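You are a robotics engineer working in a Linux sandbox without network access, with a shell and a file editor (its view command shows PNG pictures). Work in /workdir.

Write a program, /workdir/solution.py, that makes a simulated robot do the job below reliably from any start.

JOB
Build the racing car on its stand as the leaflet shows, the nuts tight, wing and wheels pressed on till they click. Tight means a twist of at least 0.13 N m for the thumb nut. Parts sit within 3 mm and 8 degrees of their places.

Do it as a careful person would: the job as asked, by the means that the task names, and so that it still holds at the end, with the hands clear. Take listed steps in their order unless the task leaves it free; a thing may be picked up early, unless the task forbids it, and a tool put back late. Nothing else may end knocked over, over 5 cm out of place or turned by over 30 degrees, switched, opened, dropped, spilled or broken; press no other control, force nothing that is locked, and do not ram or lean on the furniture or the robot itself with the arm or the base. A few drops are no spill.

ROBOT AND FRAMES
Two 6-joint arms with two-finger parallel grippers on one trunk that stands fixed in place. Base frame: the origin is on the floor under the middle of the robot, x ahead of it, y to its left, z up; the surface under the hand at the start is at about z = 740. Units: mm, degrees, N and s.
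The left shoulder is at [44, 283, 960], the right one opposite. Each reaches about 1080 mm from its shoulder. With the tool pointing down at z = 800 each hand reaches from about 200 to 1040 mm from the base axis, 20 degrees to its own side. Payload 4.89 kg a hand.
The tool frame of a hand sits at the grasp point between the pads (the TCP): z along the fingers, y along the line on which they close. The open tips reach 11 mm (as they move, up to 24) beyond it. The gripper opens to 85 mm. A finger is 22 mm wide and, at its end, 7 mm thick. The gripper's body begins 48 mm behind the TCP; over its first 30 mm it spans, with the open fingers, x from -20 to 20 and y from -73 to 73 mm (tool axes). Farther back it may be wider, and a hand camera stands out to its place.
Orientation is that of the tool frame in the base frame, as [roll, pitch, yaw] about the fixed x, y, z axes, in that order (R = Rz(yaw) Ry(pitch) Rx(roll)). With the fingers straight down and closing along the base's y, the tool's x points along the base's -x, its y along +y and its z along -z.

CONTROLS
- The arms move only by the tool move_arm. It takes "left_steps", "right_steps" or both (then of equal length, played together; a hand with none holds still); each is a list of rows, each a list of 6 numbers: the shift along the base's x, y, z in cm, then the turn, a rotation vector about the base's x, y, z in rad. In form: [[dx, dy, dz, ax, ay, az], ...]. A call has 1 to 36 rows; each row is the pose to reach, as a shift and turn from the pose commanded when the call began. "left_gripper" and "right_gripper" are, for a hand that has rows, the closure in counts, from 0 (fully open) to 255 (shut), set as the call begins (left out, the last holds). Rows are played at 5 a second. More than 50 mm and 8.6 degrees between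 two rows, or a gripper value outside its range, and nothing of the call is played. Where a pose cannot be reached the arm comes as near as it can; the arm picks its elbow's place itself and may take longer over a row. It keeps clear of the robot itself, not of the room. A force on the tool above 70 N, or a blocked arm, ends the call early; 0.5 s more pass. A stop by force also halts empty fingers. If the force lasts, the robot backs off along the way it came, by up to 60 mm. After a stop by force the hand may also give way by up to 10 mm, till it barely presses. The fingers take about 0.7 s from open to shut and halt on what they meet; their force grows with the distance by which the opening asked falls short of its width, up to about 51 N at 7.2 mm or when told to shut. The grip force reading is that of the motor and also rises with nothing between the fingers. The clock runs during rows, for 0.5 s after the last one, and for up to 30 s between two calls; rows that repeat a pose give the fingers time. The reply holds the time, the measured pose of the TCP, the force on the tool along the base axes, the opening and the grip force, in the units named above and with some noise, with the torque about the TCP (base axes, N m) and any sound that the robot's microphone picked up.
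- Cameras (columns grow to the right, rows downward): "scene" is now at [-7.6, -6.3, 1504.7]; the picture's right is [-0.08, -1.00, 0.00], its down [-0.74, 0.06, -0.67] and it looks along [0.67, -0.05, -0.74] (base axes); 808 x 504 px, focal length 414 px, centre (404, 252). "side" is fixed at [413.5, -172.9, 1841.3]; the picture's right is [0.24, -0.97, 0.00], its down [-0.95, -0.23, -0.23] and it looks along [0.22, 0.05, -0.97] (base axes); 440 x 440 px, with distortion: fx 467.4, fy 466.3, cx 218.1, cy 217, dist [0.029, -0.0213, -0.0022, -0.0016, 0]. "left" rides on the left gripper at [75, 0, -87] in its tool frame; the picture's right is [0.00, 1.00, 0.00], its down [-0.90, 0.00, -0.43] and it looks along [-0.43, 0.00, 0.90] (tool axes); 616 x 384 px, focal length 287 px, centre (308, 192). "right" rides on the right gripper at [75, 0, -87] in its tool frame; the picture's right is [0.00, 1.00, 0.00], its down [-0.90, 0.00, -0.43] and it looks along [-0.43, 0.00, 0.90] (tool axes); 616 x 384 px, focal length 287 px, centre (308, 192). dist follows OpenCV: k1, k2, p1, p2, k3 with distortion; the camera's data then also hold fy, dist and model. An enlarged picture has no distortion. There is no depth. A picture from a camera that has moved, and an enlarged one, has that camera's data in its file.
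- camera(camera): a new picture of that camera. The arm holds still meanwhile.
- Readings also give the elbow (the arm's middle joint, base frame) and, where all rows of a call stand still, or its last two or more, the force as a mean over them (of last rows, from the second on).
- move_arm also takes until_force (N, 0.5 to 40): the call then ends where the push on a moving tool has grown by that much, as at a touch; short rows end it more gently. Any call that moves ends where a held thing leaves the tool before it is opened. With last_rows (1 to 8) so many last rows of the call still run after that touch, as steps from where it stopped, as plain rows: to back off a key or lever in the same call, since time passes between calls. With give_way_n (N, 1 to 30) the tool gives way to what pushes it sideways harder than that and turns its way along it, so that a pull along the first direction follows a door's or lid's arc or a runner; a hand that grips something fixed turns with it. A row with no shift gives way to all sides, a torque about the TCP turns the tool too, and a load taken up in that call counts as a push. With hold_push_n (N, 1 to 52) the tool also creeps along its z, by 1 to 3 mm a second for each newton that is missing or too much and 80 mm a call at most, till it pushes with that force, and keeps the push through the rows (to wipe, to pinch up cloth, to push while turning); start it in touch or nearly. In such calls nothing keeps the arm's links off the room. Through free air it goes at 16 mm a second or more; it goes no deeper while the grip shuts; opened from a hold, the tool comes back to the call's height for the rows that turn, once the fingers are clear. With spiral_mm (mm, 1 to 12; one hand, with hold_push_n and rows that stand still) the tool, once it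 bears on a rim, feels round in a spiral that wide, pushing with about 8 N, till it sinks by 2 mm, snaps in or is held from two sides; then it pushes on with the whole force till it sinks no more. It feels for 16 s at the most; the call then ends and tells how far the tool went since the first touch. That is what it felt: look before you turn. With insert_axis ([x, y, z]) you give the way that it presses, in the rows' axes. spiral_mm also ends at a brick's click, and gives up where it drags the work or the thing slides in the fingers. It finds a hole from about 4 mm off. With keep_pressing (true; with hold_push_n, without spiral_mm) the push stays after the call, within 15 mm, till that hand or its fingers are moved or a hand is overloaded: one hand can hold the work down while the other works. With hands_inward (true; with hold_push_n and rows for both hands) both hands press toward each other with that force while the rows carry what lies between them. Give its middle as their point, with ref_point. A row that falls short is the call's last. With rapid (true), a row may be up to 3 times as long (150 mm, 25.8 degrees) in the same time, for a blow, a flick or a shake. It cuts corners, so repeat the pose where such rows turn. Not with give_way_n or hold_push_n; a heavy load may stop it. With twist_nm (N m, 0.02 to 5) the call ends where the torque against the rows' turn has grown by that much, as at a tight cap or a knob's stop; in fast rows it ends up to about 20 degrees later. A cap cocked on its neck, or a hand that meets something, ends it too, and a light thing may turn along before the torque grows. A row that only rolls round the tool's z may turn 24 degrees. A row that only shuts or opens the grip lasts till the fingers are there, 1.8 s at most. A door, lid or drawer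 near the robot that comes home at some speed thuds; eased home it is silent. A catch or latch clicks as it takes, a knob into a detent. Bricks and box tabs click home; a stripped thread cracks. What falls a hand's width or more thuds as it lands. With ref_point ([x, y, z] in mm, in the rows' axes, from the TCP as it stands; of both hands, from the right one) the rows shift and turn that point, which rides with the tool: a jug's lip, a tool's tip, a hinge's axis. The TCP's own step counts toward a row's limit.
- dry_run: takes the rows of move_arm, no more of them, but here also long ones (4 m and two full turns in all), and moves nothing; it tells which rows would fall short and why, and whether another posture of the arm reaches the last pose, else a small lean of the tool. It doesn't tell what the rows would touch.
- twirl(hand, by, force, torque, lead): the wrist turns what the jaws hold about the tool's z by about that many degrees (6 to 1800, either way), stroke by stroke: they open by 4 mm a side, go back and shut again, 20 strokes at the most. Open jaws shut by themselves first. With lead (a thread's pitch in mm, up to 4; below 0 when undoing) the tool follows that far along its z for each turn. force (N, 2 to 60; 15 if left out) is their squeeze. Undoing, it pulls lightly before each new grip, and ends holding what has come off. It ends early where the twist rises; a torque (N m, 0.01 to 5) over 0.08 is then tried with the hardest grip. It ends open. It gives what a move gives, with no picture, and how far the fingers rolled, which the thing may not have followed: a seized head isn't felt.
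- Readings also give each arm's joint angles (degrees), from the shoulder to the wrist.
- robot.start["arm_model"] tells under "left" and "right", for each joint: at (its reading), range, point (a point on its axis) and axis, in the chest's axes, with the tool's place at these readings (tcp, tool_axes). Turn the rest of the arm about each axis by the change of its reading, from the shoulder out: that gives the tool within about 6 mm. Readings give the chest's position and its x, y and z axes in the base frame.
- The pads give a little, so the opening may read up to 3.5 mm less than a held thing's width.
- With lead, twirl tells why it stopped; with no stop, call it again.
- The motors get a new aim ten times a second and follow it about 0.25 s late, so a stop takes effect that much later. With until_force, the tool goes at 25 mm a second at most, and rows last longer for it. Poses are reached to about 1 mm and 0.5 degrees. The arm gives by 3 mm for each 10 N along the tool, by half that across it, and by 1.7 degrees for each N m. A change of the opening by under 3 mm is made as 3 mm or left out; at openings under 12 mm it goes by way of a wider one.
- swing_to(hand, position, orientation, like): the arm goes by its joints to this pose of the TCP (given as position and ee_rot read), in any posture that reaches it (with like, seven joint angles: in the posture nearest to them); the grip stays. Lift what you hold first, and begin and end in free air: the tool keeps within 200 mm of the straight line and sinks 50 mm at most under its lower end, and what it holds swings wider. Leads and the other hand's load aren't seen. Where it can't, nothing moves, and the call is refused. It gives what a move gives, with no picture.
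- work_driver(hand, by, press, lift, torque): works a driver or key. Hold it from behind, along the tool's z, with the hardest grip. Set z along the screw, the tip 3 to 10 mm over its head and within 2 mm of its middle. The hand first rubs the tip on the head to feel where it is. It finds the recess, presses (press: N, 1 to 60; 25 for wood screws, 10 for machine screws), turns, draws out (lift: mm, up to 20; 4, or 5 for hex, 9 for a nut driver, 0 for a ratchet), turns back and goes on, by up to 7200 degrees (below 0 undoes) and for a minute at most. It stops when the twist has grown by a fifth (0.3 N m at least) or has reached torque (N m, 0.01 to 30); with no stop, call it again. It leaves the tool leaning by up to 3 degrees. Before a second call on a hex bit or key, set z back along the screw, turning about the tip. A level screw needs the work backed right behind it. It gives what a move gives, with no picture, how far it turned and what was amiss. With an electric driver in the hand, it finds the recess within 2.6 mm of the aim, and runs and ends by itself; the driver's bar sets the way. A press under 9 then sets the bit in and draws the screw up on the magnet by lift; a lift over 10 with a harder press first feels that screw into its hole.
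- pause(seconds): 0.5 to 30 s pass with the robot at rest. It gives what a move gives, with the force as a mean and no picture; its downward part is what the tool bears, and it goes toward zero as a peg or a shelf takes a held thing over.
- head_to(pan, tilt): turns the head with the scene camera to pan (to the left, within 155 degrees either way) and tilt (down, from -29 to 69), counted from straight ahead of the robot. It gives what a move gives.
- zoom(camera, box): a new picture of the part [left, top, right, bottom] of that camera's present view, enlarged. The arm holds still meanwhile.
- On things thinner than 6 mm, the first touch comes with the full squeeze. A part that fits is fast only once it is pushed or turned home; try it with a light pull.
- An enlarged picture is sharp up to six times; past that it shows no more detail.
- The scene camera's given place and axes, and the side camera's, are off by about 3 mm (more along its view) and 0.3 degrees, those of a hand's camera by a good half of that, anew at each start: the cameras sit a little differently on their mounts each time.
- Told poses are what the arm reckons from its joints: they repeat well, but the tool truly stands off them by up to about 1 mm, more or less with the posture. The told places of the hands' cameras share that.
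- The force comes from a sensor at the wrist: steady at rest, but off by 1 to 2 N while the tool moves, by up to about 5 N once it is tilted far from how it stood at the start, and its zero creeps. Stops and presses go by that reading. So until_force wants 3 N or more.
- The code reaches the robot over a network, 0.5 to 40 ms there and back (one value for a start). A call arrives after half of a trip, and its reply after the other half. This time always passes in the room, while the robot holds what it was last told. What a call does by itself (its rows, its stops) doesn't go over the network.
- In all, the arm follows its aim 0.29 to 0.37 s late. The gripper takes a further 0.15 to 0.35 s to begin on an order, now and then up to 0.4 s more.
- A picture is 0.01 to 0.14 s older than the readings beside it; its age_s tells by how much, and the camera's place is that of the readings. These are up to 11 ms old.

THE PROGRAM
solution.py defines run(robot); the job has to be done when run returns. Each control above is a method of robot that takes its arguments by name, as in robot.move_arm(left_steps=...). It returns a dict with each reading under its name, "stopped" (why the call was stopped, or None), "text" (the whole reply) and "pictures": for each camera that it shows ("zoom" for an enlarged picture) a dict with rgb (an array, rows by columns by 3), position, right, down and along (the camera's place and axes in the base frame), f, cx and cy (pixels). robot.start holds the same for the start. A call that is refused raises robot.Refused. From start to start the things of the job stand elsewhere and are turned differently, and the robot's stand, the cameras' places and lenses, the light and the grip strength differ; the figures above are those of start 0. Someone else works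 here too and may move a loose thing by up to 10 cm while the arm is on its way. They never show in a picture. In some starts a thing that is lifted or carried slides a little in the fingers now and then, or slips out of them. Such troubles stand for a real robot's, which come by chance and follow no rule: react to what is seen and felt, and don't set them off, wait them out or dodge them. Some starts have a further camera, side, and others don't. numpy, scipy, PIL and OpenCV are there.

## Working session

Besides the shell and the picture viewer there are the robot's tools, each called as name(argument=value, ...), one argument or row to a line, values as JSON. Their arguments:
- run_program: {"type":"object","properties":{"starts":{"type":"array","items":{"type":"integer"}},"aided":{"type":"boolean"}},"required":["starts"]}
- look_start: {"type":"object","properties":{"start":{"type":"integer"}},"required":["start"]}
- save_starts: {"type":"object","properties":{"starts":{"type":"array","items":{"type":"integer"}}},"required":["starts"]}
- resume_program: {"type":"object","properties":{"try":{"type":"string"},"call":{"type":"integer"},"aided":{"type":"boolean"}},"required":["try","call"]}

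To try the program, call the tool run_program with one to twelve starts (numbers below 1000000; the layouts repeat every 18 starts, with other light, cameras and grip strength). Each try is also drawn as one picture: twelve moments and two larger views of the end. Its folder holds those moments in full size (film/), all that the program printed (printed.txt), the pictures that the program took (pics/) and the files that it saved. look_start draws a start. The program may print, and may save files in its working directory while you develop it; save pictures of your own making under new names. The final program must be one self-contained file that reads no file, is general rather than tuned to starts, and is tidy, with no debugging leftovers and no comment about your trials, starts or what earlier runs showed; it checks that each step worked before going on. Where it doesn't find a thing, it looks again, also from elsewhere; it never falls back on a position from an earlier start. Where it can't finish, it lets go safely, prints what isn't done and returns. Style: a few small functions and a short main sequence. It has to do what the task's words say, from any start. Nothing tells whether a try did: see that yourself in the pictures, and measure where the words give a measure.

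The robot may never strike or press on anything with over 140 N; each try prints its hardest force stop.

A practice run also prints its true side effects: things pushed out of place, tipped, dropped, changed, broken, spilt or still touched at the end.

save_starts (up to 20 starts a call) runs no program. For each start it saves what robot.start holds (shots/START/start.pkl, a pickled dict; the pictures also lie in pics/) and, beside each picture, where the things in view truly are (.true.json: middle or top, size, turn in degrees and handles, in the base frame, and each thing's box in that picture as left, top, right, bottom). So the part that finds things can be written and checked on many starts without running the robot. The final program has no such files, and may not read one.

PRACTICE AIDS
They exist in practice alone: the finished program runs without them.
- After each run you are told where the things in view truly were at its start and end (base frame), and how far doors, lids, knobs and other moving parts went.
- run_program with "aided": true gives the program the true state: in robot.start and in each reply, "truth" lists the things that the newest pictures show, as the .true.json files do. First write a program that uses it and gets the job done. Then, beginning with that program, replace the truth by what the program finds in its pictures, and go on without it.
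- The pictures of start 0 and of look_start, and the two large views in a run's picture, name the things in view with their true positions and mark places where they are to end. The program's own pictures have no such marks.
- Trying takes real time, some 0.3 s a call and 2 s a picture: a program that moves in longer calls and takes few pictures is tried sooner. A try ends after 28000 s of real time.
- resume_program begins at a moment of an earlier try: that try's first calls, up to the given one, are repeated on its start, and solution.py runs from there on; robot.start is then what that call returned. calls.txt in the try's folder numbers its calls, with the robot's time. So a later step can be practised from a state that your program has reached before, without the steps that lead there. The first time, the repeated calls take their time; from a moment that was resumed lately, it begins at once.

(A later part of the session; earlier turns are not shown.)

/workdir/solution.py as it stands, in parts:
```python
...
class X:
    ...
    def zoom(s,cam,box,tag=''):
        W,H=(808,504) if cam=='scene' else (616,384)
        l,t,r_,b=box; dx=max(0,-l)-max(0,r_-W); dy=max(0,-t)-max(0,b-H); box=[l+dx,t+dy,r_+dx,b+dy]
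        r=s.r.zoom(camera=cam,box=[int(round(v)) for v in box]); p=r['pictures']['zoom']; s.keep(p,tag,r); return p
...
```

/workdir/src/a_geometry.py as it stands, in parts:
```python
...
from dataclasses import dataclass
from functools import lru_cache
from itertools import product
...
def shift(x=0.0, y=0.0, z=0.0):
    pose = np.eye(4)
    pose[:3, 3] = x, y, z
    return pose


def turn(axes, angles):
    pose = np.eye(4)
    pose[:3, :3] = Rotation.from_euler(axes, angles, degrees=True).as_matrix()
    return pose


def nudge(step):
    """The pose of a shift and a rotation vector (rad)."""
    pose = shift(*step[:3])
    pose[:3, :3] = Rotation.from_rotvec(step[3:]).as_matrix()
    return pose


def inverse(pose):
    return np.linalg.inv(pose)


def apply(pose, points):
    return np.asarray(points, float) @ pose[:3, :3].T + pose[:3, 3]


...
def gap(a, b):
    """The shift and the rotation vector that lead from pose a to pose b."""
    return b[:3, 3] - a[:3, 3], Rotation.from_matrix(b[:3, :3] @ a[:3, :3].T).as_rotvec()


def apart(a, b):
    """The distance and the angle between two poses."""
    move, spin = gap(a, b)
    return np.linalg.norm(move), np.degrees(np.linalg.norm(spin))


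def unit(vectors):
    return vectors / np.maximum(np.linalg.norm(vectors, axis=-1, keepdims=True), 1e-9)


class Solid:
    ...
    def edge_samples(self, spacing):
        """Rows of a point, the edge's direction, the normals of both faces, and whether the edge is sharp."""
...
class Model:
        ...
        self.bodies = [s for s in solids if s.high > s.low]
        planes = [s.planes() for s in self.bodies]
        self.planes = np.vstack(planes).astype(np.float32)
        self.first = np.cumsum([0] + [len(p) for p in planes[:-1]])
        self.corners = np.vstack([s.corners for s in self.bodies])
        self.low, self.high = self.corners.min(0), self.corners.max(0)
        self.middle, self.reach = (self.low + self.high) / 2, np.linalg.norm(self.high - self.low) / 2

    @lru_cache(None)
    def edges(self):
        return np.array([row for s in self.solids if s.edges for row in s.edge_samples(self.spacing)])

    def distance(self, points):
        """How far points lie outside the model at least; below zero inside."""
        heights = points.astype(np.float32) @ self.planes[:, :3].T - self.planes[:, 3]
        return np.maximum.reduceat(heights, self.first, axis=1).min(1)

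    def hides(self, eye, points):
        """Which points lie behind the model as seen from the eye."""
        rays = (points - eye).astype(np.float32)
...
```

```bash
cd /workdir && python3 - <<'EOF'
import re
s=open('src/a_geometry.py').read()
s=s.replace("from functools import lru_cache","from functools import cached_property, lru_cache")
s=s.replace('''    @lru_cache(None)
    def edges(self):
        return np.array([row for s in self.solids if s.edges for row in s.edge_samples(self.spacing)])
''','''    @cached_property
    def edges(self):
        return np.array([row for s in self.solids if s.edges for row in s.edge_samples(self.spacing)])

    @cached_property
    def points(self):
        return np.vstack([self.corners[::2], [row[:3] for s in self.bodies for row in s.edge_samples(7)]])
''')
s+='''

def collide(one, pose_one, other, pose_other, margin):
    """Whether two models come nearer to each other than the margin."""
    if np.linalg.norm(apply(pose_one, one.middle) - apply(pose_other, other.middle)) > one.reach + other.reach + margin:
        return False
    relative = inverse(pose_other) @ pose_one
    for source, target, pose in ((one, other, relative), (other, one, inverse(relative))):
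        points = apply(pose, source.points)
        points = points[((points > target.low - margin) & (points < target.high + margin)).all(1)]
        if len(points) and target.distance(points).min() < margin:
            return True
    return False
'''
open('src/a_geometry.py','w').write(s)
EOF
cat > src/d_motion.py <<'EOF'


# ---------------------------------------------------------------- the arms

DOWN = turn("y", 180)


class Trouble(Exception):
    """A step did not go as planned."""


def posture(sign, tool):
    """The centres of the wrist's housings and its roll angle at a pose of the tool, or None out of reach."""
    shoulder, wrist = np.array([60, 420 * sign, 960]), apply(tool, (0, 0, -242))
    way = wrist - shoulder
    if np.hypot(*way[:2]) < 220:
        return None
    swing = np.arctan2(way[1], way[0]) + sign * np.arcsin(134 / np.hypot(*way[:2]))
    across = np.array([-np.sin(swing), np.cos(swing), 0])
    link = np.cross(tool[:3, 2], across)
    housing = wrist - 100 * unit(link)
    forearm = housing + 134 * sign * across
    roll = np.degrees(np.arctan2(link @ tool[:3, 1], -link @ tool[:3, 0]))
    if np.linalg.norm(link) < 0.45 or abs(roll) > 171 or not 230 < np.linalg.norm(forearm - shoulder) < 800:
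        return None
    return np.array([wrist, housing, forearm]), roll


def straight(sign, start, goal, step):
    """Poses on the line to the goal, with the wrist rolling the way that its range allows; None out of reach."""
    relative = Rotation.from_matrix(start[:3, :3].T @ goal[:3, :3])
    quat = relative.as_quat(canonical=True)
    twist = 2 * np.arctan2(quat[2], quat[3])
    swing = (relative * Rotation.from_rotvec((0, 0, -twist))).as_rotvec()
    move = goal[:3, 3] - start[:3, 3]
    for roll in (twist, twist - np.copysign(2 * np.pi, twist)):
        count = int(max(np.linalg.norm(move) / step, np.hypot(np.linalg.norm(swing), roll) / 0.14)) + 1
        poses = [shift(*move * k) @ start @ nudge([0, 0, 0, *swing * k]) @ nudge([0, 0, 0, 0, 0, roll * k])
                 for k in np.arange(1, count + 1) / count]
        postures = [posture(sign, pose) for pose in poses]
        before = posture(sign, start)
        if all(postures) and np.abs(np.diff([p[1] for p in [before or postures[0], *postures]])).max() < 90:
            return poses
    return None


class Hand:
    """One arm with its gripper and camera. `aim` is the commanded pose of the tool, `pose` the measured one."""

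    def __init__(self, robot, side):
        self.robot, self.side, self.sign = robot, side, 1 if side == "left" else -1
        self.mount, self.tint = CAMERA, None
        self.load = None
        self.read(robot.start, rebase=True)

    def read(self, reply, rebase=False):
        self.reply = reply
        self.pose = shift(*reply[self.side + "_position"]) @ turn("xyz", reply[self.side + "_ee_rot"])
        self.opening = reply[self.side + "_opening"]
        self.force = np.array(reply.get(self.side + "_mean force", reply[self.side + "_contact_force"]))
        if rebase:
            self.aim = self.pose

    def play(self, poses, opening=None, **options):
        """Moves through poses that lie a row apart; returns why the arm stopped early, if it did."""
        if opening is not None:
            options[self.side + "_gripper"] = int(round(255 * np.clip(1 - opening / WIDEST, 0, 1)))
        for first in range(0, len(poses), 36):
            batch = poses[first:first + 36]
            rows = [np.r_[move / 10, spin].tolist() for move, spin in (gap(self.aim, pose) for pose in batch)]
            reply = self.robot.move_arm(**{self.side + "_steps": rows}, **options)
            self.aim = batch[-1]
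            self.read(reply, rebase=reply["stopped"] or "hold_push_n" in options)
            if reply["stopped"]:
                return reply["stopped"]
        return None

    def move(self, *goals, step=45, **options):
        poses = [self.aim]
        for goal in goals:
            leg = straight(self.sign, poses[-1], goal, step)
            if leg is None:
                raise Trouble(f"the {self.side} arm cannot reach that far")
            poses += leg
        return self.play(poses[1:] + poses[-1:], **options)

    def grip(self, opening):
        self.play([self.aim] * 6, opening)
EOF
cat > dev/build.py <<'EOF'
"""build.py [extra files]: concatenates src/*.py (or the named letters) into solution.py"""
import sys, glob
letters = sys.argv[1] if len(sys.argv) > 1 else 'abcdefgh'
files = [f for f in sorted(glob.glob('/workdir/src/?_*.py')) if f.split('/')[-1][0] in letters] + sys.argv[2:]
open('/workdir/solution.py', 'w').write(''.join(open(f).read() for f in files))
print(files)
EOF
cat > dev/e2.py <<'EOF'

import pickle
def run(robot):
    H={s:Hand(robot,s) for s in('left','right')}; log=[]
    def keep(r,key,tag,h=None):
        log.append(dict(r['pictures'][key],tag=tag,truth=r.get('truth'),tool=h and h.pose,opening=h and h.opening,side=h and h.side))
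    park={s:shift(400,520*H[s].sign,1100)@DOWN for s in H}
    for s,h in H.items(): print(h.move(park[s]),h.reply[s+'_joint angles'],posture(h.sign,h.pose)[1])
    keep(robot.camera(camera='scene'),'scene','scene'); p=log[-1]
    def px(P): d=P-p['position']; return p['cx']+p['f']*d@p['right']/(d@p['along']),p['cy']+p['f']*d@p['down']/(d@p['along'])
    for y in(200,-200):
        u,v=px(np.array([660,y,740.])); keep(robot.zoom(camera='scene',box=[int(u-135),int(v-84),int(u+135),int(v+84)]),'zoom','scenezoom')
    # dark blob nearest the middle
    X,Y=np.meshgrid(np.arange(450,900,5.),np.arange(-300,300,5.)); P=np.stack([X,Y,X*0+790],-1)-p['position']; z=P@p['along']
    g=cv2.remap(p['rgb'],np.float32(p['cx']+p['f']*(P@p['right'])/z),np.float32(p['cy']+p['f']*(P@p['down'])/z),1).astype(float)
    m=((g.max(2)<95)&(g.max(2)-g.min(2)<25)).astype(np.float32); m=cv2.blur(m,(44,16)); i=np.unravel_index(m.argmax(),m.shape); C=np.array([X[i],Y[i],740]); print(C)
    for s,h in H.items():
        def at(pose,tag,opening=None):
            r=h.move(pose,opening=opening)
            if r or apart(h.pose,pose)[0]>2: print(tag,r,apart(h.pose,pose))
            keep(robot.camera(camera=s),s,tag,h)
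        at(shift(*C+[0,0,220])@DOWN,'cal')
        keep(robot.zoom(camera=s,box=[140,175,476,384]),'zoom','fing',h)
        at(shift(*C+[0,0,170])@turn('z',90)@DOWN,'cal',40)
        keep(robot.zoom(camera=s,box=[140,175,476,384]),'zoom','fing',h)
        at(shift(*C+[0,0,170])@turn('z',-90)@DOWN,'cal',12)
        keep(robot.zoom(camera=s,box=[140,175,476,384]),'zoom','fing',h)
        at(shift(*C+[-40,0,170])@turn('y',-20)@DOWN,'cal',85)
        at(shift(*C+[60,100*h.sign,190])@turn('x',-25*h.sign)@turn('z',-90*h.sign)@DOWN,'cal')
        at(shift(*C+[0,230*h.sign,230])@turn('y',10)@DOWN,'over')
        for o in(85,40,12):
            h.grip(o); keep(robot.zoom(camera=s,box=[140,175,476,384]),'zoom','fing',h)
        at(shift(*C+[-230,170*h.sign,230])@turn('y',10)@DOWN,'over',85)
        h.move(park[s])
    pickle.dump(log,open('log.pkl','wb'))
EOF
python3 dev/build.py abd dev/e2.py; python3 -c "import solution, scipy; print(scipy.__version__)"
```

```text
['/workdir/src/a_geometry.py', '/workdir/src/b_models.py', '/workdir/src/d_motion.py', 'dev/e2.py']
1.16.1
```

run_program(
  starts=[0,1],
  aided=true,
)

```text
start 0: the program ran to its end; ended at 74 s after 53 calls; force stops 0; side effects: none; picture: runs/009_start0/film.png
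truly, at the start (base frame, mm): car battery middle [737.0, 77.0, 751.0], turned -44.0 degrees; finned controller middle [511.0, -32.0, 751.0], turned -139.0 degrees; small receiver middle [562.0, -220.0, 749.0], turned 13.0 degrees; steering servo middle [855.0, -392.0, 757.0], turned -2.0 degrees; car motor middle [815.0, -192.0, 753.0], turned -21.0 degrees; battery strap middle [582.0, 250.0, 747.0], turned -102.0 degrees; front bumper middle [683.0, -237.0, 748.0], turned -101.0 degrees; aerial tube middle [644.0, -340.0, 808.0], turned -109.0 degrees; racing wheel middle [511.0, 125.0, 776.0], turned 20.0 degrees; racing wheel middle [534.0, 61.0, 776.0], turned -160.0 degrees; racing wheel middle [590.0, 153.0, 776.0], turned 20.0 degrees; racing wheel middle [613.0, 89.0, 776.0], turned -160.0 degrees; thumb nut middle [759.0, -160.0, 746.0], turned 83.0 degrees; rear wing middle [775.0, -328.0, 750.0], turned -91.0 degrees; aerial block middle [644.0, -340.0, 751.0], turned -109.0 degrees; propeller duct middle [645.0, -492.0, 754.0], turned -90.0 degrees
truly, at the end (base frame, mm): car battery middle [737.0, 77.0, 751.0], turned -44.0 degrees; finned controller middle [511.0, -32.0, 751.0], turned -139.0 degrees; small receiver middle [562.0, -220.0, 749.0], turned 13.0 degrees; steering servo middle [855.0, -392.0, 757.0], turned -2.0 degrees; car motor middle [815.0, -192.0, 753.0], turned -21.0 degrees; battery strap middle [582.0, 250.0, 747.0], turned -102.0 degrees; front bumper middle [683.0, -237.0, 748.0], turned -101.0 degrees; aerial tube middle [644.0, -340.0, 808.0], turned -109.0 degrees; racing wheel middle [511.0, 125.0, 776.0], turned 20.0 degrees; racing wheel middle [534.0, 61.0, 776.0], turned -160.0 degrees; racing wheel middle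 [590.0, 153.0, 776.0], turned 20.0 degrees; racing wheel middle [613.0, 89.0, 776.0], turned -160.0 degrees; thumb nut middle [759.0, -160.0, 746.0], turned 83.0 degrees; rear wing middle [775.0, -328.0, 750.0], turned -91.0 degrees; brown mailer right front ear middle [548.0, 549.0, 741.0], turned to -0.0 degrees (shut 90.0, open 0.0); brown mailer front wall middle [547.0, 651.0, 741.0], turned to 0.0 degrees (shut 90.0, open 0.0)
truly, parts that move: brown mailer right front ear turns from 90 (shut) to 0 (open) degrees: -0 at the start, -0 to -0 on the way, -0 at the end; brown mailer front wall turns from 90 (shut) to 0 (open) degrees: 0 at the start, 0 to 0 on the way, 0 at the end
None [-38.6, -22.7, 0.0, 114.1, 91.5, 89.9, -38.6] 38.59450582169735
None [-38.6, -22.7, 0.0, 114.2, 91.6, 89.9, -38.6] -38.64087557067187
[720. -80. 740.]

start 1: the program ran to its end; ended at 75 s after 53 calls; force stops 0; side effects: none; picture: runs/009_start1/film.png
truly, at the start (base frame, mm): car battery middle [729.0, 116.0, 751.0], turned 113.0 degrees; finned controller middle [469.0, -42.0, 751.0], turned 171.0 degrees; small receiver middle [475.0, 12.0, 749.0], turned -53.0 degrees; steering servo middle [365.0, -286.0, 757.0], turned -121.0 degrees; car motor middle [612.0, 142.0, 753.0], turned -6.0 degrees; battery strap middle [753.0, -17.0, 747.0], turned -178.0 degrees; front bumper middle [581.0, -293.0, 748.0], turned -180.0 degrees; aerial tube middle [581.0, -188.0, 808.0], turned -80.0 degrees; racing wheel middle [449.0, 274.0, 776.0], turned 5.0 degrees; racing wheel middle [454.0, 206.0, 776.0], turned -175.0 degrees; racing wheel middle [533.0, 281.0, 776.0], turned 5.0 degrees; racing wheel middle [538.0, 213.0, 776.0], turned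 -175.0 degrees; thumb nut middle [541.0, 48.0, 746.0], turned 21.0 degrees; thumb nut middle [687.0, -115.0, 746.0], turned 106.0 degrees; rear wing middle [710.0, -199.0, 750.0], turned -98.0 degrees; aerial block middle [581.0, -188.0, 751.0], turned -80.0 degrees
truly, at the end (base frame, mm): car battery middle [729.0, 116.0, 751.0], turned 113.0 degrees; finned controller middle [469.0, -42.0, 751.0], turned 171.0 degrees; small receiver middle [475.0, 12.0, 749.0], turned -53.0 degrees; steering servo middle [365.0, -286.0, 757.0], turned -121.0 degrees; car motor middle [612.0, 142.0, 753.0], turned -6.0 degrees; battery strap middle [753.0, -17.0, 747.0], turned -178.0 degrees; front bumper middle [581.0, -293.0, 748.0], turned -180.0 degrees; aerial tube middle [581.0, -188.0, 808.0], turned -80.0 degrees; racing wheel middle [449.0, 274.0, 776.0], turned 5.0 degrees; racing wheel middle [454.0, 206.0, 776.0], turned -175.0 degrees; racing wheel middle [533.0, 281.0, 776.0], turned 5.0 degrees; racing wheel middle [538.0, 213.0, 776.0], turned -175.0 degrees; thumb nut middle [687.0, -115.0, 746.0], turned 106.0 degrees; rear wing middle [710.0, -199.0, 750.0], turned -98.0 degrees; propeller duct middle [545.0, -508.0, 754.0], turned -90.0 degrees; brown mailer right front ear middle [448.0, 649.0, 741.0], turned to -0.0 degrees (shut 90.0, open 0.0)
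truly, parts that move: brown mailer right front ear turns from 90 (shut) to 0 (open) degrees: -0 at the start, -0 to -0 on the way, -0 at the end
None [-38.6, -22.7, 0.0, 114.2, 91.5, 89.9, -38.6] 38.652225659714816
None [-38.7, -22.8, 0.0, 114.2, 91.5, 89.9, -38.7] -38.61391166076593
[615.  15. 740.]
```

run_program(
  starts=[2,3,4,5,6,7,8,9],
  aided=true,
)

```text
start 2: the program ran to its end; ended at 73 s after 53 calls; force stops 0; side effects: none; picture: runs/010_start2/film.png
truly, at the start (base frame, mm): car battery middle [630.0, 264.0, 751.0], turned 63.0 degrees; finned controller middle [706.0, -68.0, 751.0], turned -72.0 degrees; small receiver middle [511.0, -54.0, 749.0], turned -6.0 degrees; steering servo middle [874.0, -299.0, 757.0], turned 51.0 degrees; car motor middle [697.0, 33.0, 753.0], turned 97.0 degrees; battery strap middle [641.0, 158.0, 747.0], turned -135.0 degrees; front bumper middle [565.0, 39.0, 748.0], turned -170.0 degrees; aerial tube middle [604.0, -258.0, 808.0], turned -117.0 degrees; racing wheel middle [416.0, 203.0, 776.0], turned -6.0 degrees; racing wheel middle [409.0, 135.0, 776.0], turned 174.0 degrees; racing wheel middle [499.0, 194.0, 776.0], turned -6.0 degrees; racing wheel middle [492.0, 126.0, 776.0], turned 174.0 degrees; thumb nut middle [662.0, -125.0, 746.0], turned -63.0 degrees; thumb nut middle [698.0, -167.0, 746.0], turned -131.0 degrees; rear wing middle [610.0, -182.0, 750.0], turned 1.0 degrees; mended receiver middle [590.0, 416.0, 752.0], turned -86.0 degrees
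truly, at the end (base frame, mm): car battery middle [630.0, 264.0, 751.0], turned 63.0 degrees; finned controller middle [706.0, -68.0, 751.0], turned -72.0 degrees; small receiver middle [511.0, -54.0, 749.0], turned -6.0 degrees; steering servo middle [874.0, -299.0, 757.0], turned 51.0 degrees; car motor middle [697.0, 33.0, 753.0], turned 97.0 degrees; battery strap middle [641.0, 158.0, 747.0], turned -135.0 degrees; front bumper middle [565.0, 39.0, 748.0], turned -170.0 degrees; aerial tube middle [604.0, -258.0, 808.0], turned -117.0 degrees; racing wheel middle [416.0, 203.0, 776.0], turned -6.0 degrees; racing wheel middle [409.0, 135.0, 776.0], turned 174.0 degrees; racing wheel middle [499.0, 194.0, 776.0], turned -6.0 degrees; racing wheel middle [492.0, 126.0, 776.0], turned 174.0 degrees; thumb nut middle [662.0, -125.0, 746.0], turned -63.0 degrees; thumb nut middle [698.0, -167.0, 746.0], turned -131.0 degrees; rear wing middle [610.0, -182.0, 750.0], turned 1.0 degrees; brown mailer right front ear middle [448.0, 599.0, 741.0], turned to -0.0 degrees (shut 90.0, open 0.0)
truly, parts that move: brown mailer right front ear turns from 90 (shut) to 0 (open) degrees: -0 at the start, -0 to -0 on the way, -0 at the end
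None [-38.6, -22.8, 0.0, 114.2, 91.5, 89.9, -38.5] 38.494277322376234
None [-38.7, -22.7, 0.0, 114.2, 91.5, 89.9, -38.7] -38.718013132553075
[610. -40. 740.]

start 3: the program ran to its end; ended at 71 s after 53 calls; force stops 0; side effects: none; picture: runs/010_start3/film.png
truly, at the start (base frame, mm): car battery middle [406.0, 239.0, 751.0], turned -55.0 degrees; finned controller middle [432.0, -115.0, 751.0], turned 6.0 degrees; small receiver middle [406.0, -175.0, 749.0], turned -49.0 degrees; steering servo middle [513.0, -191.0, 757.0], turned 45.0 degrees; car motor middle [835.0, -271.0, 753.0], turned 161.0 degrees; battery strap middle [570.0, 78.0, 747.0], turned 80.0 degrees; front bumper middle [676.0, -146.0, 748.0], turned -119.0 degrees; aerial tube middle [563.0, -297.0, 808.0], turned -114.0 degrees; racing wheel middle [518.0, 214.0, 776.0], turned 2.0 degrees; racing wheel middle [521.0, 146.0, 776.0], turned -178.0 degrees; racing wheel middle [602.0, 217.0, 776.0], turned 2.0 degrees; racing wheel middle [605.0, 149.0, 776.0], turned -178.0 degrees; thumb nut middle [462.0, 60.0, 746.0], turned 9.0 degrees; thumb nut middle [585.0, -196.0, 746.0], turned 23.0 degrees; rear wing middle [715.0, -273.0, 750.0], turned -61.0 degrees; wheel board middle [561.0, 181.0, 746.0], turned -88.0 degrees
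truly, at the end (base frame, mm): car battery middle [406.0, 239.0, 751.0], turned -55.0 degrees; finned controller middle [432.0, -115.0, 751.0], turned 6.0 degrees; small receiver middle [406.0, -175.0, 749.0], turned -49.0 degrees; steering servo middle [513.0, -191.0, 757.0], turned 45.0 degrees; car motor middle [835.0, -271.0, 753.0], turned 161.0 degrees; battery strap middle [570.0, 78.0, 747.0], turned 80.0 degrees; front bumper middle [676.0, -146.0, 748.0], turned -119.0 degrees; aerial tube middle [563.0, -297.0, 808.0], turned -114.0 degrees; racing wheel middle [518.0, 214.0, 776.0], turned 2.0 degrees; racing wheel middle [521.0, 146.0, 776.0], turned -178.0 degrees; racing wheel middle [602.0, 217.0, 776.0], turned 2.0 degrees; racing wheel middle [605.0, 149.0, 776.0], turned -178.0 degrees; thumb nut middle [462.0, 60.0, 746.0], turned 9.0 degrees; thumb nut middle [585.0, -196.0, 746.0], turned 23.0 degrees; rear wing middle [715.0, -273.0, 750.0], turned -61.0 degrees; brown mailer right front ear middle [448.0, 599.0, 741.0], turned to -0.0 degrees (shut 90.0, open 0.0)
truly, parts that move: brown mailer right front ear turns from 90 (shut) to 0 (open) degrees: -0 at the start, -0 to -0 on the way, -0 at the end
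None [-38.6, -22.7, 0.0, 114.2, 91.5, 90.0, -38.5] 38.50840910793672
None [-38.6, -22.7, 0.0, 114.3, 91.6, 89.9, -38.7] -38.610808080184924
[625. -30. 740.]

start 4: the program ran to its end; ended at 73 s after 53 calls; force stops 0; side effects: none; picture: runs/010_start4/film.png
truly, at the start (base frame, mm): car battery middle [867.0, 178.0, 751.0], turned 83.0 degrees; finned controller middle [781.0, -102.0, 751.0], turned -162.0 degrees; small receiver middle [881.0, 76.0, 749.0], turned 99.0 degrees; steering servo middle [652.0, -87.0, 757.0], turned -113.0 degrees; car motor middle [732.0, -82.0, 753.0], turned -97.0 degrees; battery strap middle [684.0, 187.0, 747.0], turned 114.0 degrees; front bumper middle [534.0, 150.0, 748.0], turned -33.0 degrees; aerial tube middle [755.0, -222.0, 808.0], turned -128.0 degrees; racing wheel middle [658.0, 347.0, 776.0], turned 0.0 degrees; racing wheel middle [657.0, 279.0, 776.0], turned 180.0 degrees; racing wheel middle [742.0, 347.0, 776.0], turned 0.0 degrees; racing wheel middle [741.0, 279.0, 776.0], turned 180.0 degrees; thumb nut middle [823.0, -236.0, 746.0], turned -101.0 degrees; thumb nut middle [474.0, -216.0, 746.0], turned 57.0 degrees; rear wing middle [904.0, -32.0, 750.0], turned -95.0 degrees; wheel board middle [699.0, 313.0, 746.0], turned -90.0 degrees
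truly, at the end (base frame, mm): car battery middle [867.0, 178.0, 751.0], turned 83.0 degrees; finned controller middle [781.0, -102.0, 751.0], turned -162.0 degrees; steering servo middle [652.0, -87.0, 757.0], turned -113.0 degrees; car motor middle [732.0, -82.0, 753.0], turned -97.0 degrees; battery strap middle [684.0, 187.0, 747.0], turned 114.0 degrees; front bumper middle [534.0, 150.0, 748.0], turned -33.0 degrees; aerial tube middle [755.0, -222.0, 808.0], turned -128.0 degrees; racing wheel middle [658.0, 347.0, 776.0], turned 0.0 degrees; racing wheel middle [657.0, 279.0, 776.0], turned 180.0 degrees; racing wheel middle [742.0, 347.0, 776.0], turned 0.0 degrees; racing wheel middle [741.0, 279.0, 776.0], turned 180.0 degrees; thumb nut middle [823.0, -236.0, 746.0], turned -101.0 degrees; thumb nut middle [474.0, -216.0, 746.0], turned 57.0 degrees; rear wing middle [904.0, -32.0, 750.0], turned -95.0 degrees; brown mailer right front ear middle [598.0, 699.0, 741.0], turned to -0.0 degrees (shut 90.0, open 0.0)
truly, parts that move: brown mailer right front ear turns from 90 (shut) to 0 (open) degrees: -0 at the start, -0 to -0 on the way, -0 at the end
None [-38.6, -22.7, 0.0, 114.2, 91.5, 89.9, -38.6] 38.53986998140389
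None [-38.7, -22.7, 0.0, 114.1, 91.4, 89.9, -38.7] -38.74528874779379
[765.  60. 740.]

start 5: the program ran to its end; ended at 74 s after 53 calls; force stops 0; side effects: none; picture: runs/010_start5/film.png
truly, at the start (base frame, mm): car battery middle [838.0, 287.0, 751.0], turned 166.0 degrees; finned controller middle [618.0, -190.0, 751.0], turned -141.0 degrees; small receiver middle [474.0, -239.0, 749.0], turned -66.0 degrees; steering servo middle [551.0, -292.0, 757.0], turned 96.0 degrees; car motor middle [617.0, -126.0, 753.0], turned 138.0 degrees; battery strap middle [676.0, 310.0, 747.0], turned -76.0 degrees; front bumper middle [605.0, 80.0, 748.0], turned -177.0 degrees; aerial tube middle [701.0, -280.0, 808.0], turned -94.0 degrees; racing wheel middle [480.0, 274.0, 776.0], turned -17.0 degrees; racing wheel middle [460.0, 209.0, 776.0], turned 163.0 degrees; racing wheel middle [561.0, 249.0, 776.0], turned -17.0 degrees; racing wheel middle [541.0, 184.0, 776.0], turned 163.0 degrees; thumb nut middle [780.0, -47.0, 746.0], turned -168.0 degrees; thumb nut middle [407.0, -107.0, 746.0], turned -42.0 degrees; rear wing middle [701.0, -180.0, 750.0], turned 99.0 degrees; aerial block middle [701.0, -280.0, 751.0], turned -94.0 degrees
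truly, at the end (base frame, mm): car battery middle [838.0, 287.0, 751.0], turned 166.0 degrees; finned controller middle [618.0, -190.0, 751.0], turned -141.0 degrees; small receiver middle [474.0, -239.0, 749.0], turned -66.0 degrees; steering servo middle [551.0, -292.0, 757.0], turned 96.0 degrees; car motor middle [617.0, -126.0, 753.0], turned 138.0 degrees; battery strap middle [676.0, 310.0, 747.0], turned -76.0 degrees; front bumper middle [605.0, 80.0, 748.0], turned -177.0 degrees; aerial tube middle [701.0, -280.0, 808.0], turned -94.0 degrees; racing wheel middle [480.0, 274.0, 776.0], turned -17.0 degrees; racing wheel middle [460.0, 209.0, 776.0], turned 163.0 degrees; racing wheel middle [561.0, 249.0, 776.0], turned -17.0 degrees; racing wheel middle [541.0, 184.0, 776.0], turned 163.0 degrees; thumb nut middle [780.0, -47.0, 746.0], turned -168.0 degrees; thumb nut middle [407.0, -107.0, 746.0], turned -42.0 degrees; rear wing middle [701.0, -180.0, 750.0], turned 99.0 degrees; brown mailer right front ear middle [498.0, 649.0, 741.0], turned to -0.0 degrees (shut 90.0, open 0.0)
truly, parts that move: brown mailer right front ear turns from 90 (shut) to 0 (open) degrees: -0 at the start, -0 to -0 on the way, -0 at the end
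None [-38.7, -22.8, 0.0, 114.3, 91.5, 89.9, -38.7] 38.715071202526396
None [-38.6, -22.7, 0.0, 114.2, 91.5, 89.9, -38.6] -38.71507120252642
[630.  10. 740.]

start 6: the program ran to its end; ended at 72 s after 53 calls; force stops 0; side effects: none; picture: runs/010_start6/film.png
truly, at the start (base frame, mm): car battery middle [923.0, 290.0, 751.0], turned 144.0 degrees; finned controller middle [518.0, -209.0, 751.0], turned -124.0 degrees; small receiver middle [614.0, -204.0, 749.0], turned 103.0 degrees; steering servo middle [718.0, -152.0, 757.0], turned -115.0 degrees; car motor middle [767.0, 35.0, 753.0], turned 42.0 degrees; battery strap middle [793.0, 219.0, 747.0], turned 150.0 degrees; front bumper middle [613.0, -134.0, 748.0], turned -153.0 degrees; aerial tube middle [782.0, -338.0, 808.0], turned -93.0 degrees; racing wheel middle [531.0, 193.0, 776.0], turned -4.0 degrees; racing wheel middle [527.0, 125.0, 776.0], turned 176.0 degrees; racing wheel middle [615.0, 188.0, 776.0], turned -4.0 degrees; racing wheel middle [611.0, 120.0, 776.0], turned 176.0 degrees; thumb nut middle [671.0, -34.0, 746.0], turned 174.0 degrees; thumb nut middle [999.0, -289.0, 746.0], turned 115.0 degrees; rear wing middle [803.0, -242.0, 750.0], turned 89.0 degrees; mended receiver middle [740.0, 416.0, 752.0], turned -86.0 degrees
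truly, at the end (base frame, mm): car battery middle [923.0, 290.0, 751.0], turned 144.0 degrees; finned controller middle [518.0, -209.0, 751.0], turned -124.0 degrees; small receiver middle [614.0, -204.0, 749.0], turned 103.0 degrees; steering servo middle [718.0, -152.0, 757.0], turned -115.0 degrees; car motor middle [767.0, 35.0, 753.0], turned 42.0 degrees; battery strap middle [793.0, 219.0, 747.0], turned 150.0 degrees; front bumper middle [613.0, -134.0, 748.0], turned -153.0 degrees; aerial tube middle [782.0, -338.0, 808.0], turned -93.0 degrees; racing wheel middle [531.0, 193.0, 776.0], turned -4.0 degrees; racing wheel middle [527.0, 125.0, 776.0], turned 176.0 degrees; racing wheel middle [615.0, 188.0, 776.0], turned -4.0 degrees; racing wheel middle [611.0, 120.0, 776.0], turned 176.0 degrees; thumb nut middle [671.0, -34.0, 746.0], turned 174.0 degrees; thumb nut middle [999.0, -289.0, 746.0], turned 115.0 degrees; rear wing middle [803.0, -242.0, 750.0], turned 89.0 degrees; brown mailer right front ear middle [598.0, 599.0, 741.0], turned to -0.0 degrees (shut 90.0, open 0.0)
truly, parts that move: brown mailer right front ear turns from 90 (shut) to 0 (open) degrees: -0 at the start, -0 to -0 on the way, -0 at the end; brown mailer front wall turns from 90 (shut) to 0 (open) degrees: 0 at the start, 0 to 0 on the way, 0 at the end
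None [-38.7, -22.8, 0.0, 114.2, 91.6, 89.9, -38.7] 38.59264539114586
None [-38.7, -22.7, 0.0, 114.1, 91.4, 89.9, -38.7] -38.745068258434415
[765. -45. 740.]

start 7: the program ran to its end; ended at 72 s after 53 calls; force stops 0; side effects: none; picture: runs/010_start7/film.png
truly, at the start (base frame, mm): car battery middle [623.0, 29.0, 751.0], turned -1.0 degrees; finned controller middle [748.0, -11.0, 751.0], turned 79.0 degrees; small receiver middle [692.0, -245.0, 749.0], turned -70.0 degrees; steering servo middle [623.0, -190.0, 757.0], turned -117.0 degrees; car motor middle [788.0, 48.0, 753.0], turned 155.0 degrees; battery strap middle [668.0, 240.0, 747.0], turned -179.0 degrees; front bumper middle [513.0, -70.0, 748.0], turned -16.0 degrees; aerial tube middle [624.0, -375.0, 808.0], turned -103.0 degrees; racing wheel middle [403.0, 89.0, 776.0], turned 25.0 degrees; racing wheel middle [432.0, 28.0, 776.0], turned -155.0 degrees; racing wheel middle [479.0, 125.0, 776.0], turned 25.0 degrees; racing wheel middle [508.0, 64.0, 776.0], turned -155.0 degrees; thumb nut middle [646.0, -298.0, 746.0], turned -85.0 degrees; thumb nut middle [524.0, -220.0, 746.0], turned 127.0 degrees; rear wing middle [781.0, -258.0, 750.0], turned -108.0 degrees; wheel board middle [455.0, 76.0, 746.0], turned -65.0 degrees
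truly, at the end (base frame, mm): car battery middle [623.0, 29.0, 751.0], turned -1.0 degrees; finned controller middle [748.0, -11.0, 751.0], turned 79.0 degrees; small receiver middle [692.0, -245.0, 749.0], turned -70.0 degrees; steering servo middle [623.0, -190.0, 757.0], turned -117.0 degrees; car motor middle [788.0, 48.0, 753.0], turned 155.0 degrees; battery strap middle [668.0, 240.0, 747.0], turned -179.0 degrees; front bumper middle [513.0, -70.0, 748.0], turned -16.0 degrees; aerial tube middle [624.0, -375.0, 808.0], turned -103.0 degrees; racing wheel middle [403.0, 89.0, 776.0], turned 25.0 degrees; racing wheel middle [432.0, 28.0, 776.0], turned -155.0 degrees; racing wheel middle [479.0, 125.0, 776.0], turned 25.0 degrees; racing wheel middle [508.0, 64.0, 776.0], turned -155.0 degrees; thumb nut middle [646.0, -298.0, 746.0], turned -85.0 degrees; thumb nut middle [524.0, -220.0, 746.0], turned 127.0 degrees; rear wing middle [781.0, -258.0, 750.0], turned -108.0 degrees; brown mailer right front ear middle [498.0, 549.0, 741.0], turned to -0.0 degrees (shut 90.0, open 0.0)
truly, parts that move: brown mailer right front ear turns from 90 (shut) to 0 (open) degrees: -0 at the start, -0 to -0 on the way, -0 at the end
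None [-38.6, -22.7, 0.0, 114.1, 91.4, 89.9, -38.6] 38.625241190759894
None [-38.7, -22.8, 0.0, 114.3, 91.6, 89.9, -38.8] -38.76556073302499
[670. -90. 740.]

start 8: the program ran to its end; ended at 73 s after 53 calls; force stops 0; side effects: none; picture: runs/010_start8/film.png
truly, at the start (base frame, mm): car battery middle [731.0, 342.0, 751.0], turned -8.0 degrees; finned controller middle [692.0, 237.0, 751.0], turned -126.0 degrees; small receiver middle [647.0, 32.0, 749.0], turned -89.0 degrees; steering servo middle [390.0, 123.0, 757.0], turned -82.0 degrees; car motor middle [564.0, -14.0, 753.0], turned -169.0 degrees; battery strap middle [823.0, 406.0, 747.0], turned 12.0 degrees; front bumper middle [480.0, 39.0, 748.0], turned -100.0 degrees; aerial tube middle [676.0, -78.0, 808.0], turned -125.0 degrees; racing wheel middle [474.0, 278.0, 776.0], turned 26.0 degrees; racing wheel middle [504.0, 217.0, 776.0], turned -154.0 degrees; racing wheel middle [550.0, 315.0, 776.0], turned 26.0 degrees; racing wheel middle [580.0, 253.0, 776.0], turned -154.0 degrees; thumb nut middle [526.0, 33.0, 746.0], turned 115.0 degrees; thumb nut middle [550.0, -99.0, 746.0], turned 109.0 degrees; rear wing middle [748.0, -172.0, 750.0], turned 87.0 degrees; aerial block middle [676.0, -78.0, 751.0], turned -125.0 degrees
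truly, at the end (base frame, mm): car battery middle [731.0, 342.0, 751.0], turned -8.0 degrees; finned controller middle [692.0, 237.0, 751.0], turned -126.0 degrees; small receiver middle [647.0, 32.0, 749.0], turned -89.0 degrees; steering servo middle [390.0, 123.0, 757.0], turned -82.0 degrees; car motor middle [564.0, -14.0, 753.0], turned -169.0 degrees; battery strap middle [823.0, 406.0, 747.0], turned 12.0 degrees; front bumper middle [480.0, 39.0, 748.0], turned -100.0 degrees; aerial tube middle [676.0, -78.0, 808.0], turned -125.0 degrees; racing wheel middle [474.0, 278.0, 776.0], turned 26.0 degrees; racing wheel middle [504.0, 217.0, 776.0], turned -154.0 degrees; racing wheel middle [550.0, 315.0, 776.0], turned 26.0 degrees; racing wheel middle [580.0, 253.0, 776.0], turned -154.0 degrees; thumb nut middle [526.0, 33.0, 746.0], turned 115.0 degrees; thumb nut middle [550.0, -99.0, 746.0], turned 109.0 degrees; rear wing middle [748.0, -172.0, 750.0], turned 87.0 degrees; propeller duct middle [545.0, -408.0, 754.0], turned -90.0 degrees
None [-38.5, -22.7, 0.0, 114.1, 91.4, 90.0, -38.5] 38.4747167343384
None [-38.7, -22.8, 0.0, 114.2, 91.4, 89.9, -38.7] -38.77524845893494
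[605. 115. 740.]

start 9: the program ran to its end; ended at 75 s after 53 calls; force stops 0; side effects: none; picture: runs/010_start9/film.png
truly, at the start (base frame, mm): car battery middle [634.0, 350.0, 751.0], turned -84.0 degrees; finned controller middle [666.0, -203.0, 751.0], turned 9.0 degrees; small receiver middle [722.0, -176.0, 749.0], turned -61.0 degrees; steering servo middle [559.0, -96.0, 757.0], turned 177.0 degrees; car motor middle [570.0, -3.0, 753.0], turned -84.0 degrees; battery strap middle [775.0, 267.0, 747.0], turned -154.0 degrees; front bumper middle [577.0, -286.0, 748.0], turned -22.0 degrees; aerial tube middle [699.0, -279.0, 808.0], turned -77.0 degrees; racing wheel middle [586.0, 262.0, 776.0], turned -1.0 degrees; racing wheel middle [586.0, 194.0, 776.0], turned 180.0 degrees; racing wheel middle [670.0, 261.0, 776.0], turned -1.0 degrees; racing wheel middle [670.0, 193.0, 776.0], turned 180.0 degrees; thumb nut middle [649.0, -76.0, 746.0], turned -154.0 degrees; thumb nut middle [845.0, -260.0, 746.0], turned -74.0 degrees; rear wing middle [767.0, -83.0, 750.0], turned -24.0 degrees; wheel board middle [627.0, 228.0, 746.0], turned -91.0 degrees
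truly, at the end (base frame, mm): car battery middle [634.0, 350.0, 751.0], turned -84.0 degrees; finned controller middle [666.0, -203.0, 751.0], turned 9.0 degrees; small receiver middle [722.0, -176.0, 749.0], turned -61.0 degrees; steering servo middle [559.0, -96.0, 757.0], turned 177.0 degrees; car motor middle [570.0, -3.0, 753.0], turned -84.0 degrees; battery strap middle [775.0, 267.0, 747.0], turned -154.0 degrees; front bumper middle [577.0, -286.0, 748.0], turned -22.0 degrees; aerial tube middle [699.0, -279.0, 808.0], turned -77.0 degrees; racing wheel middle [586.0, 262.0, 776.0], turned -1.0 degrees; racing wheel middle [586.0, 194.0, 776.0], turned 180.0 degrees; racing wheel middle [670.0, 261.0, 776.0], turned -1.0 degrees; racing wheel middle [670.0, 193.0, 776.0], turned 180.0 degrees; thumb nut middle [649.0, -76.0, 746.0], turned -154.0 degrees; thumb nut middle [845.0, -260.0, 746.0], turned -74.0 degrees; rear wing middle [767.0, -83.0, 750.0], turned -24.0 degrees; brown mailer right front ear middle [548.0, 649.0, 741.0], turned to -0.0 degrees (shut 90.0, open 0.0)
truly, parts that move: brown mailer right front ear turns from 90 (shut) to 0 (open) degrees: -0 at the start, -0 to -0 on the way, -0 at the end
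None [-38.7, -22.8, 0.0, 114.3, 91.5, 89.9, -38.7] 38.7091941012726
None [-38.6, -22.7, 0.0, 114.2, 91.5, 89.9, -38.5] -38.50795335812256
[705.  10. 740.]
```

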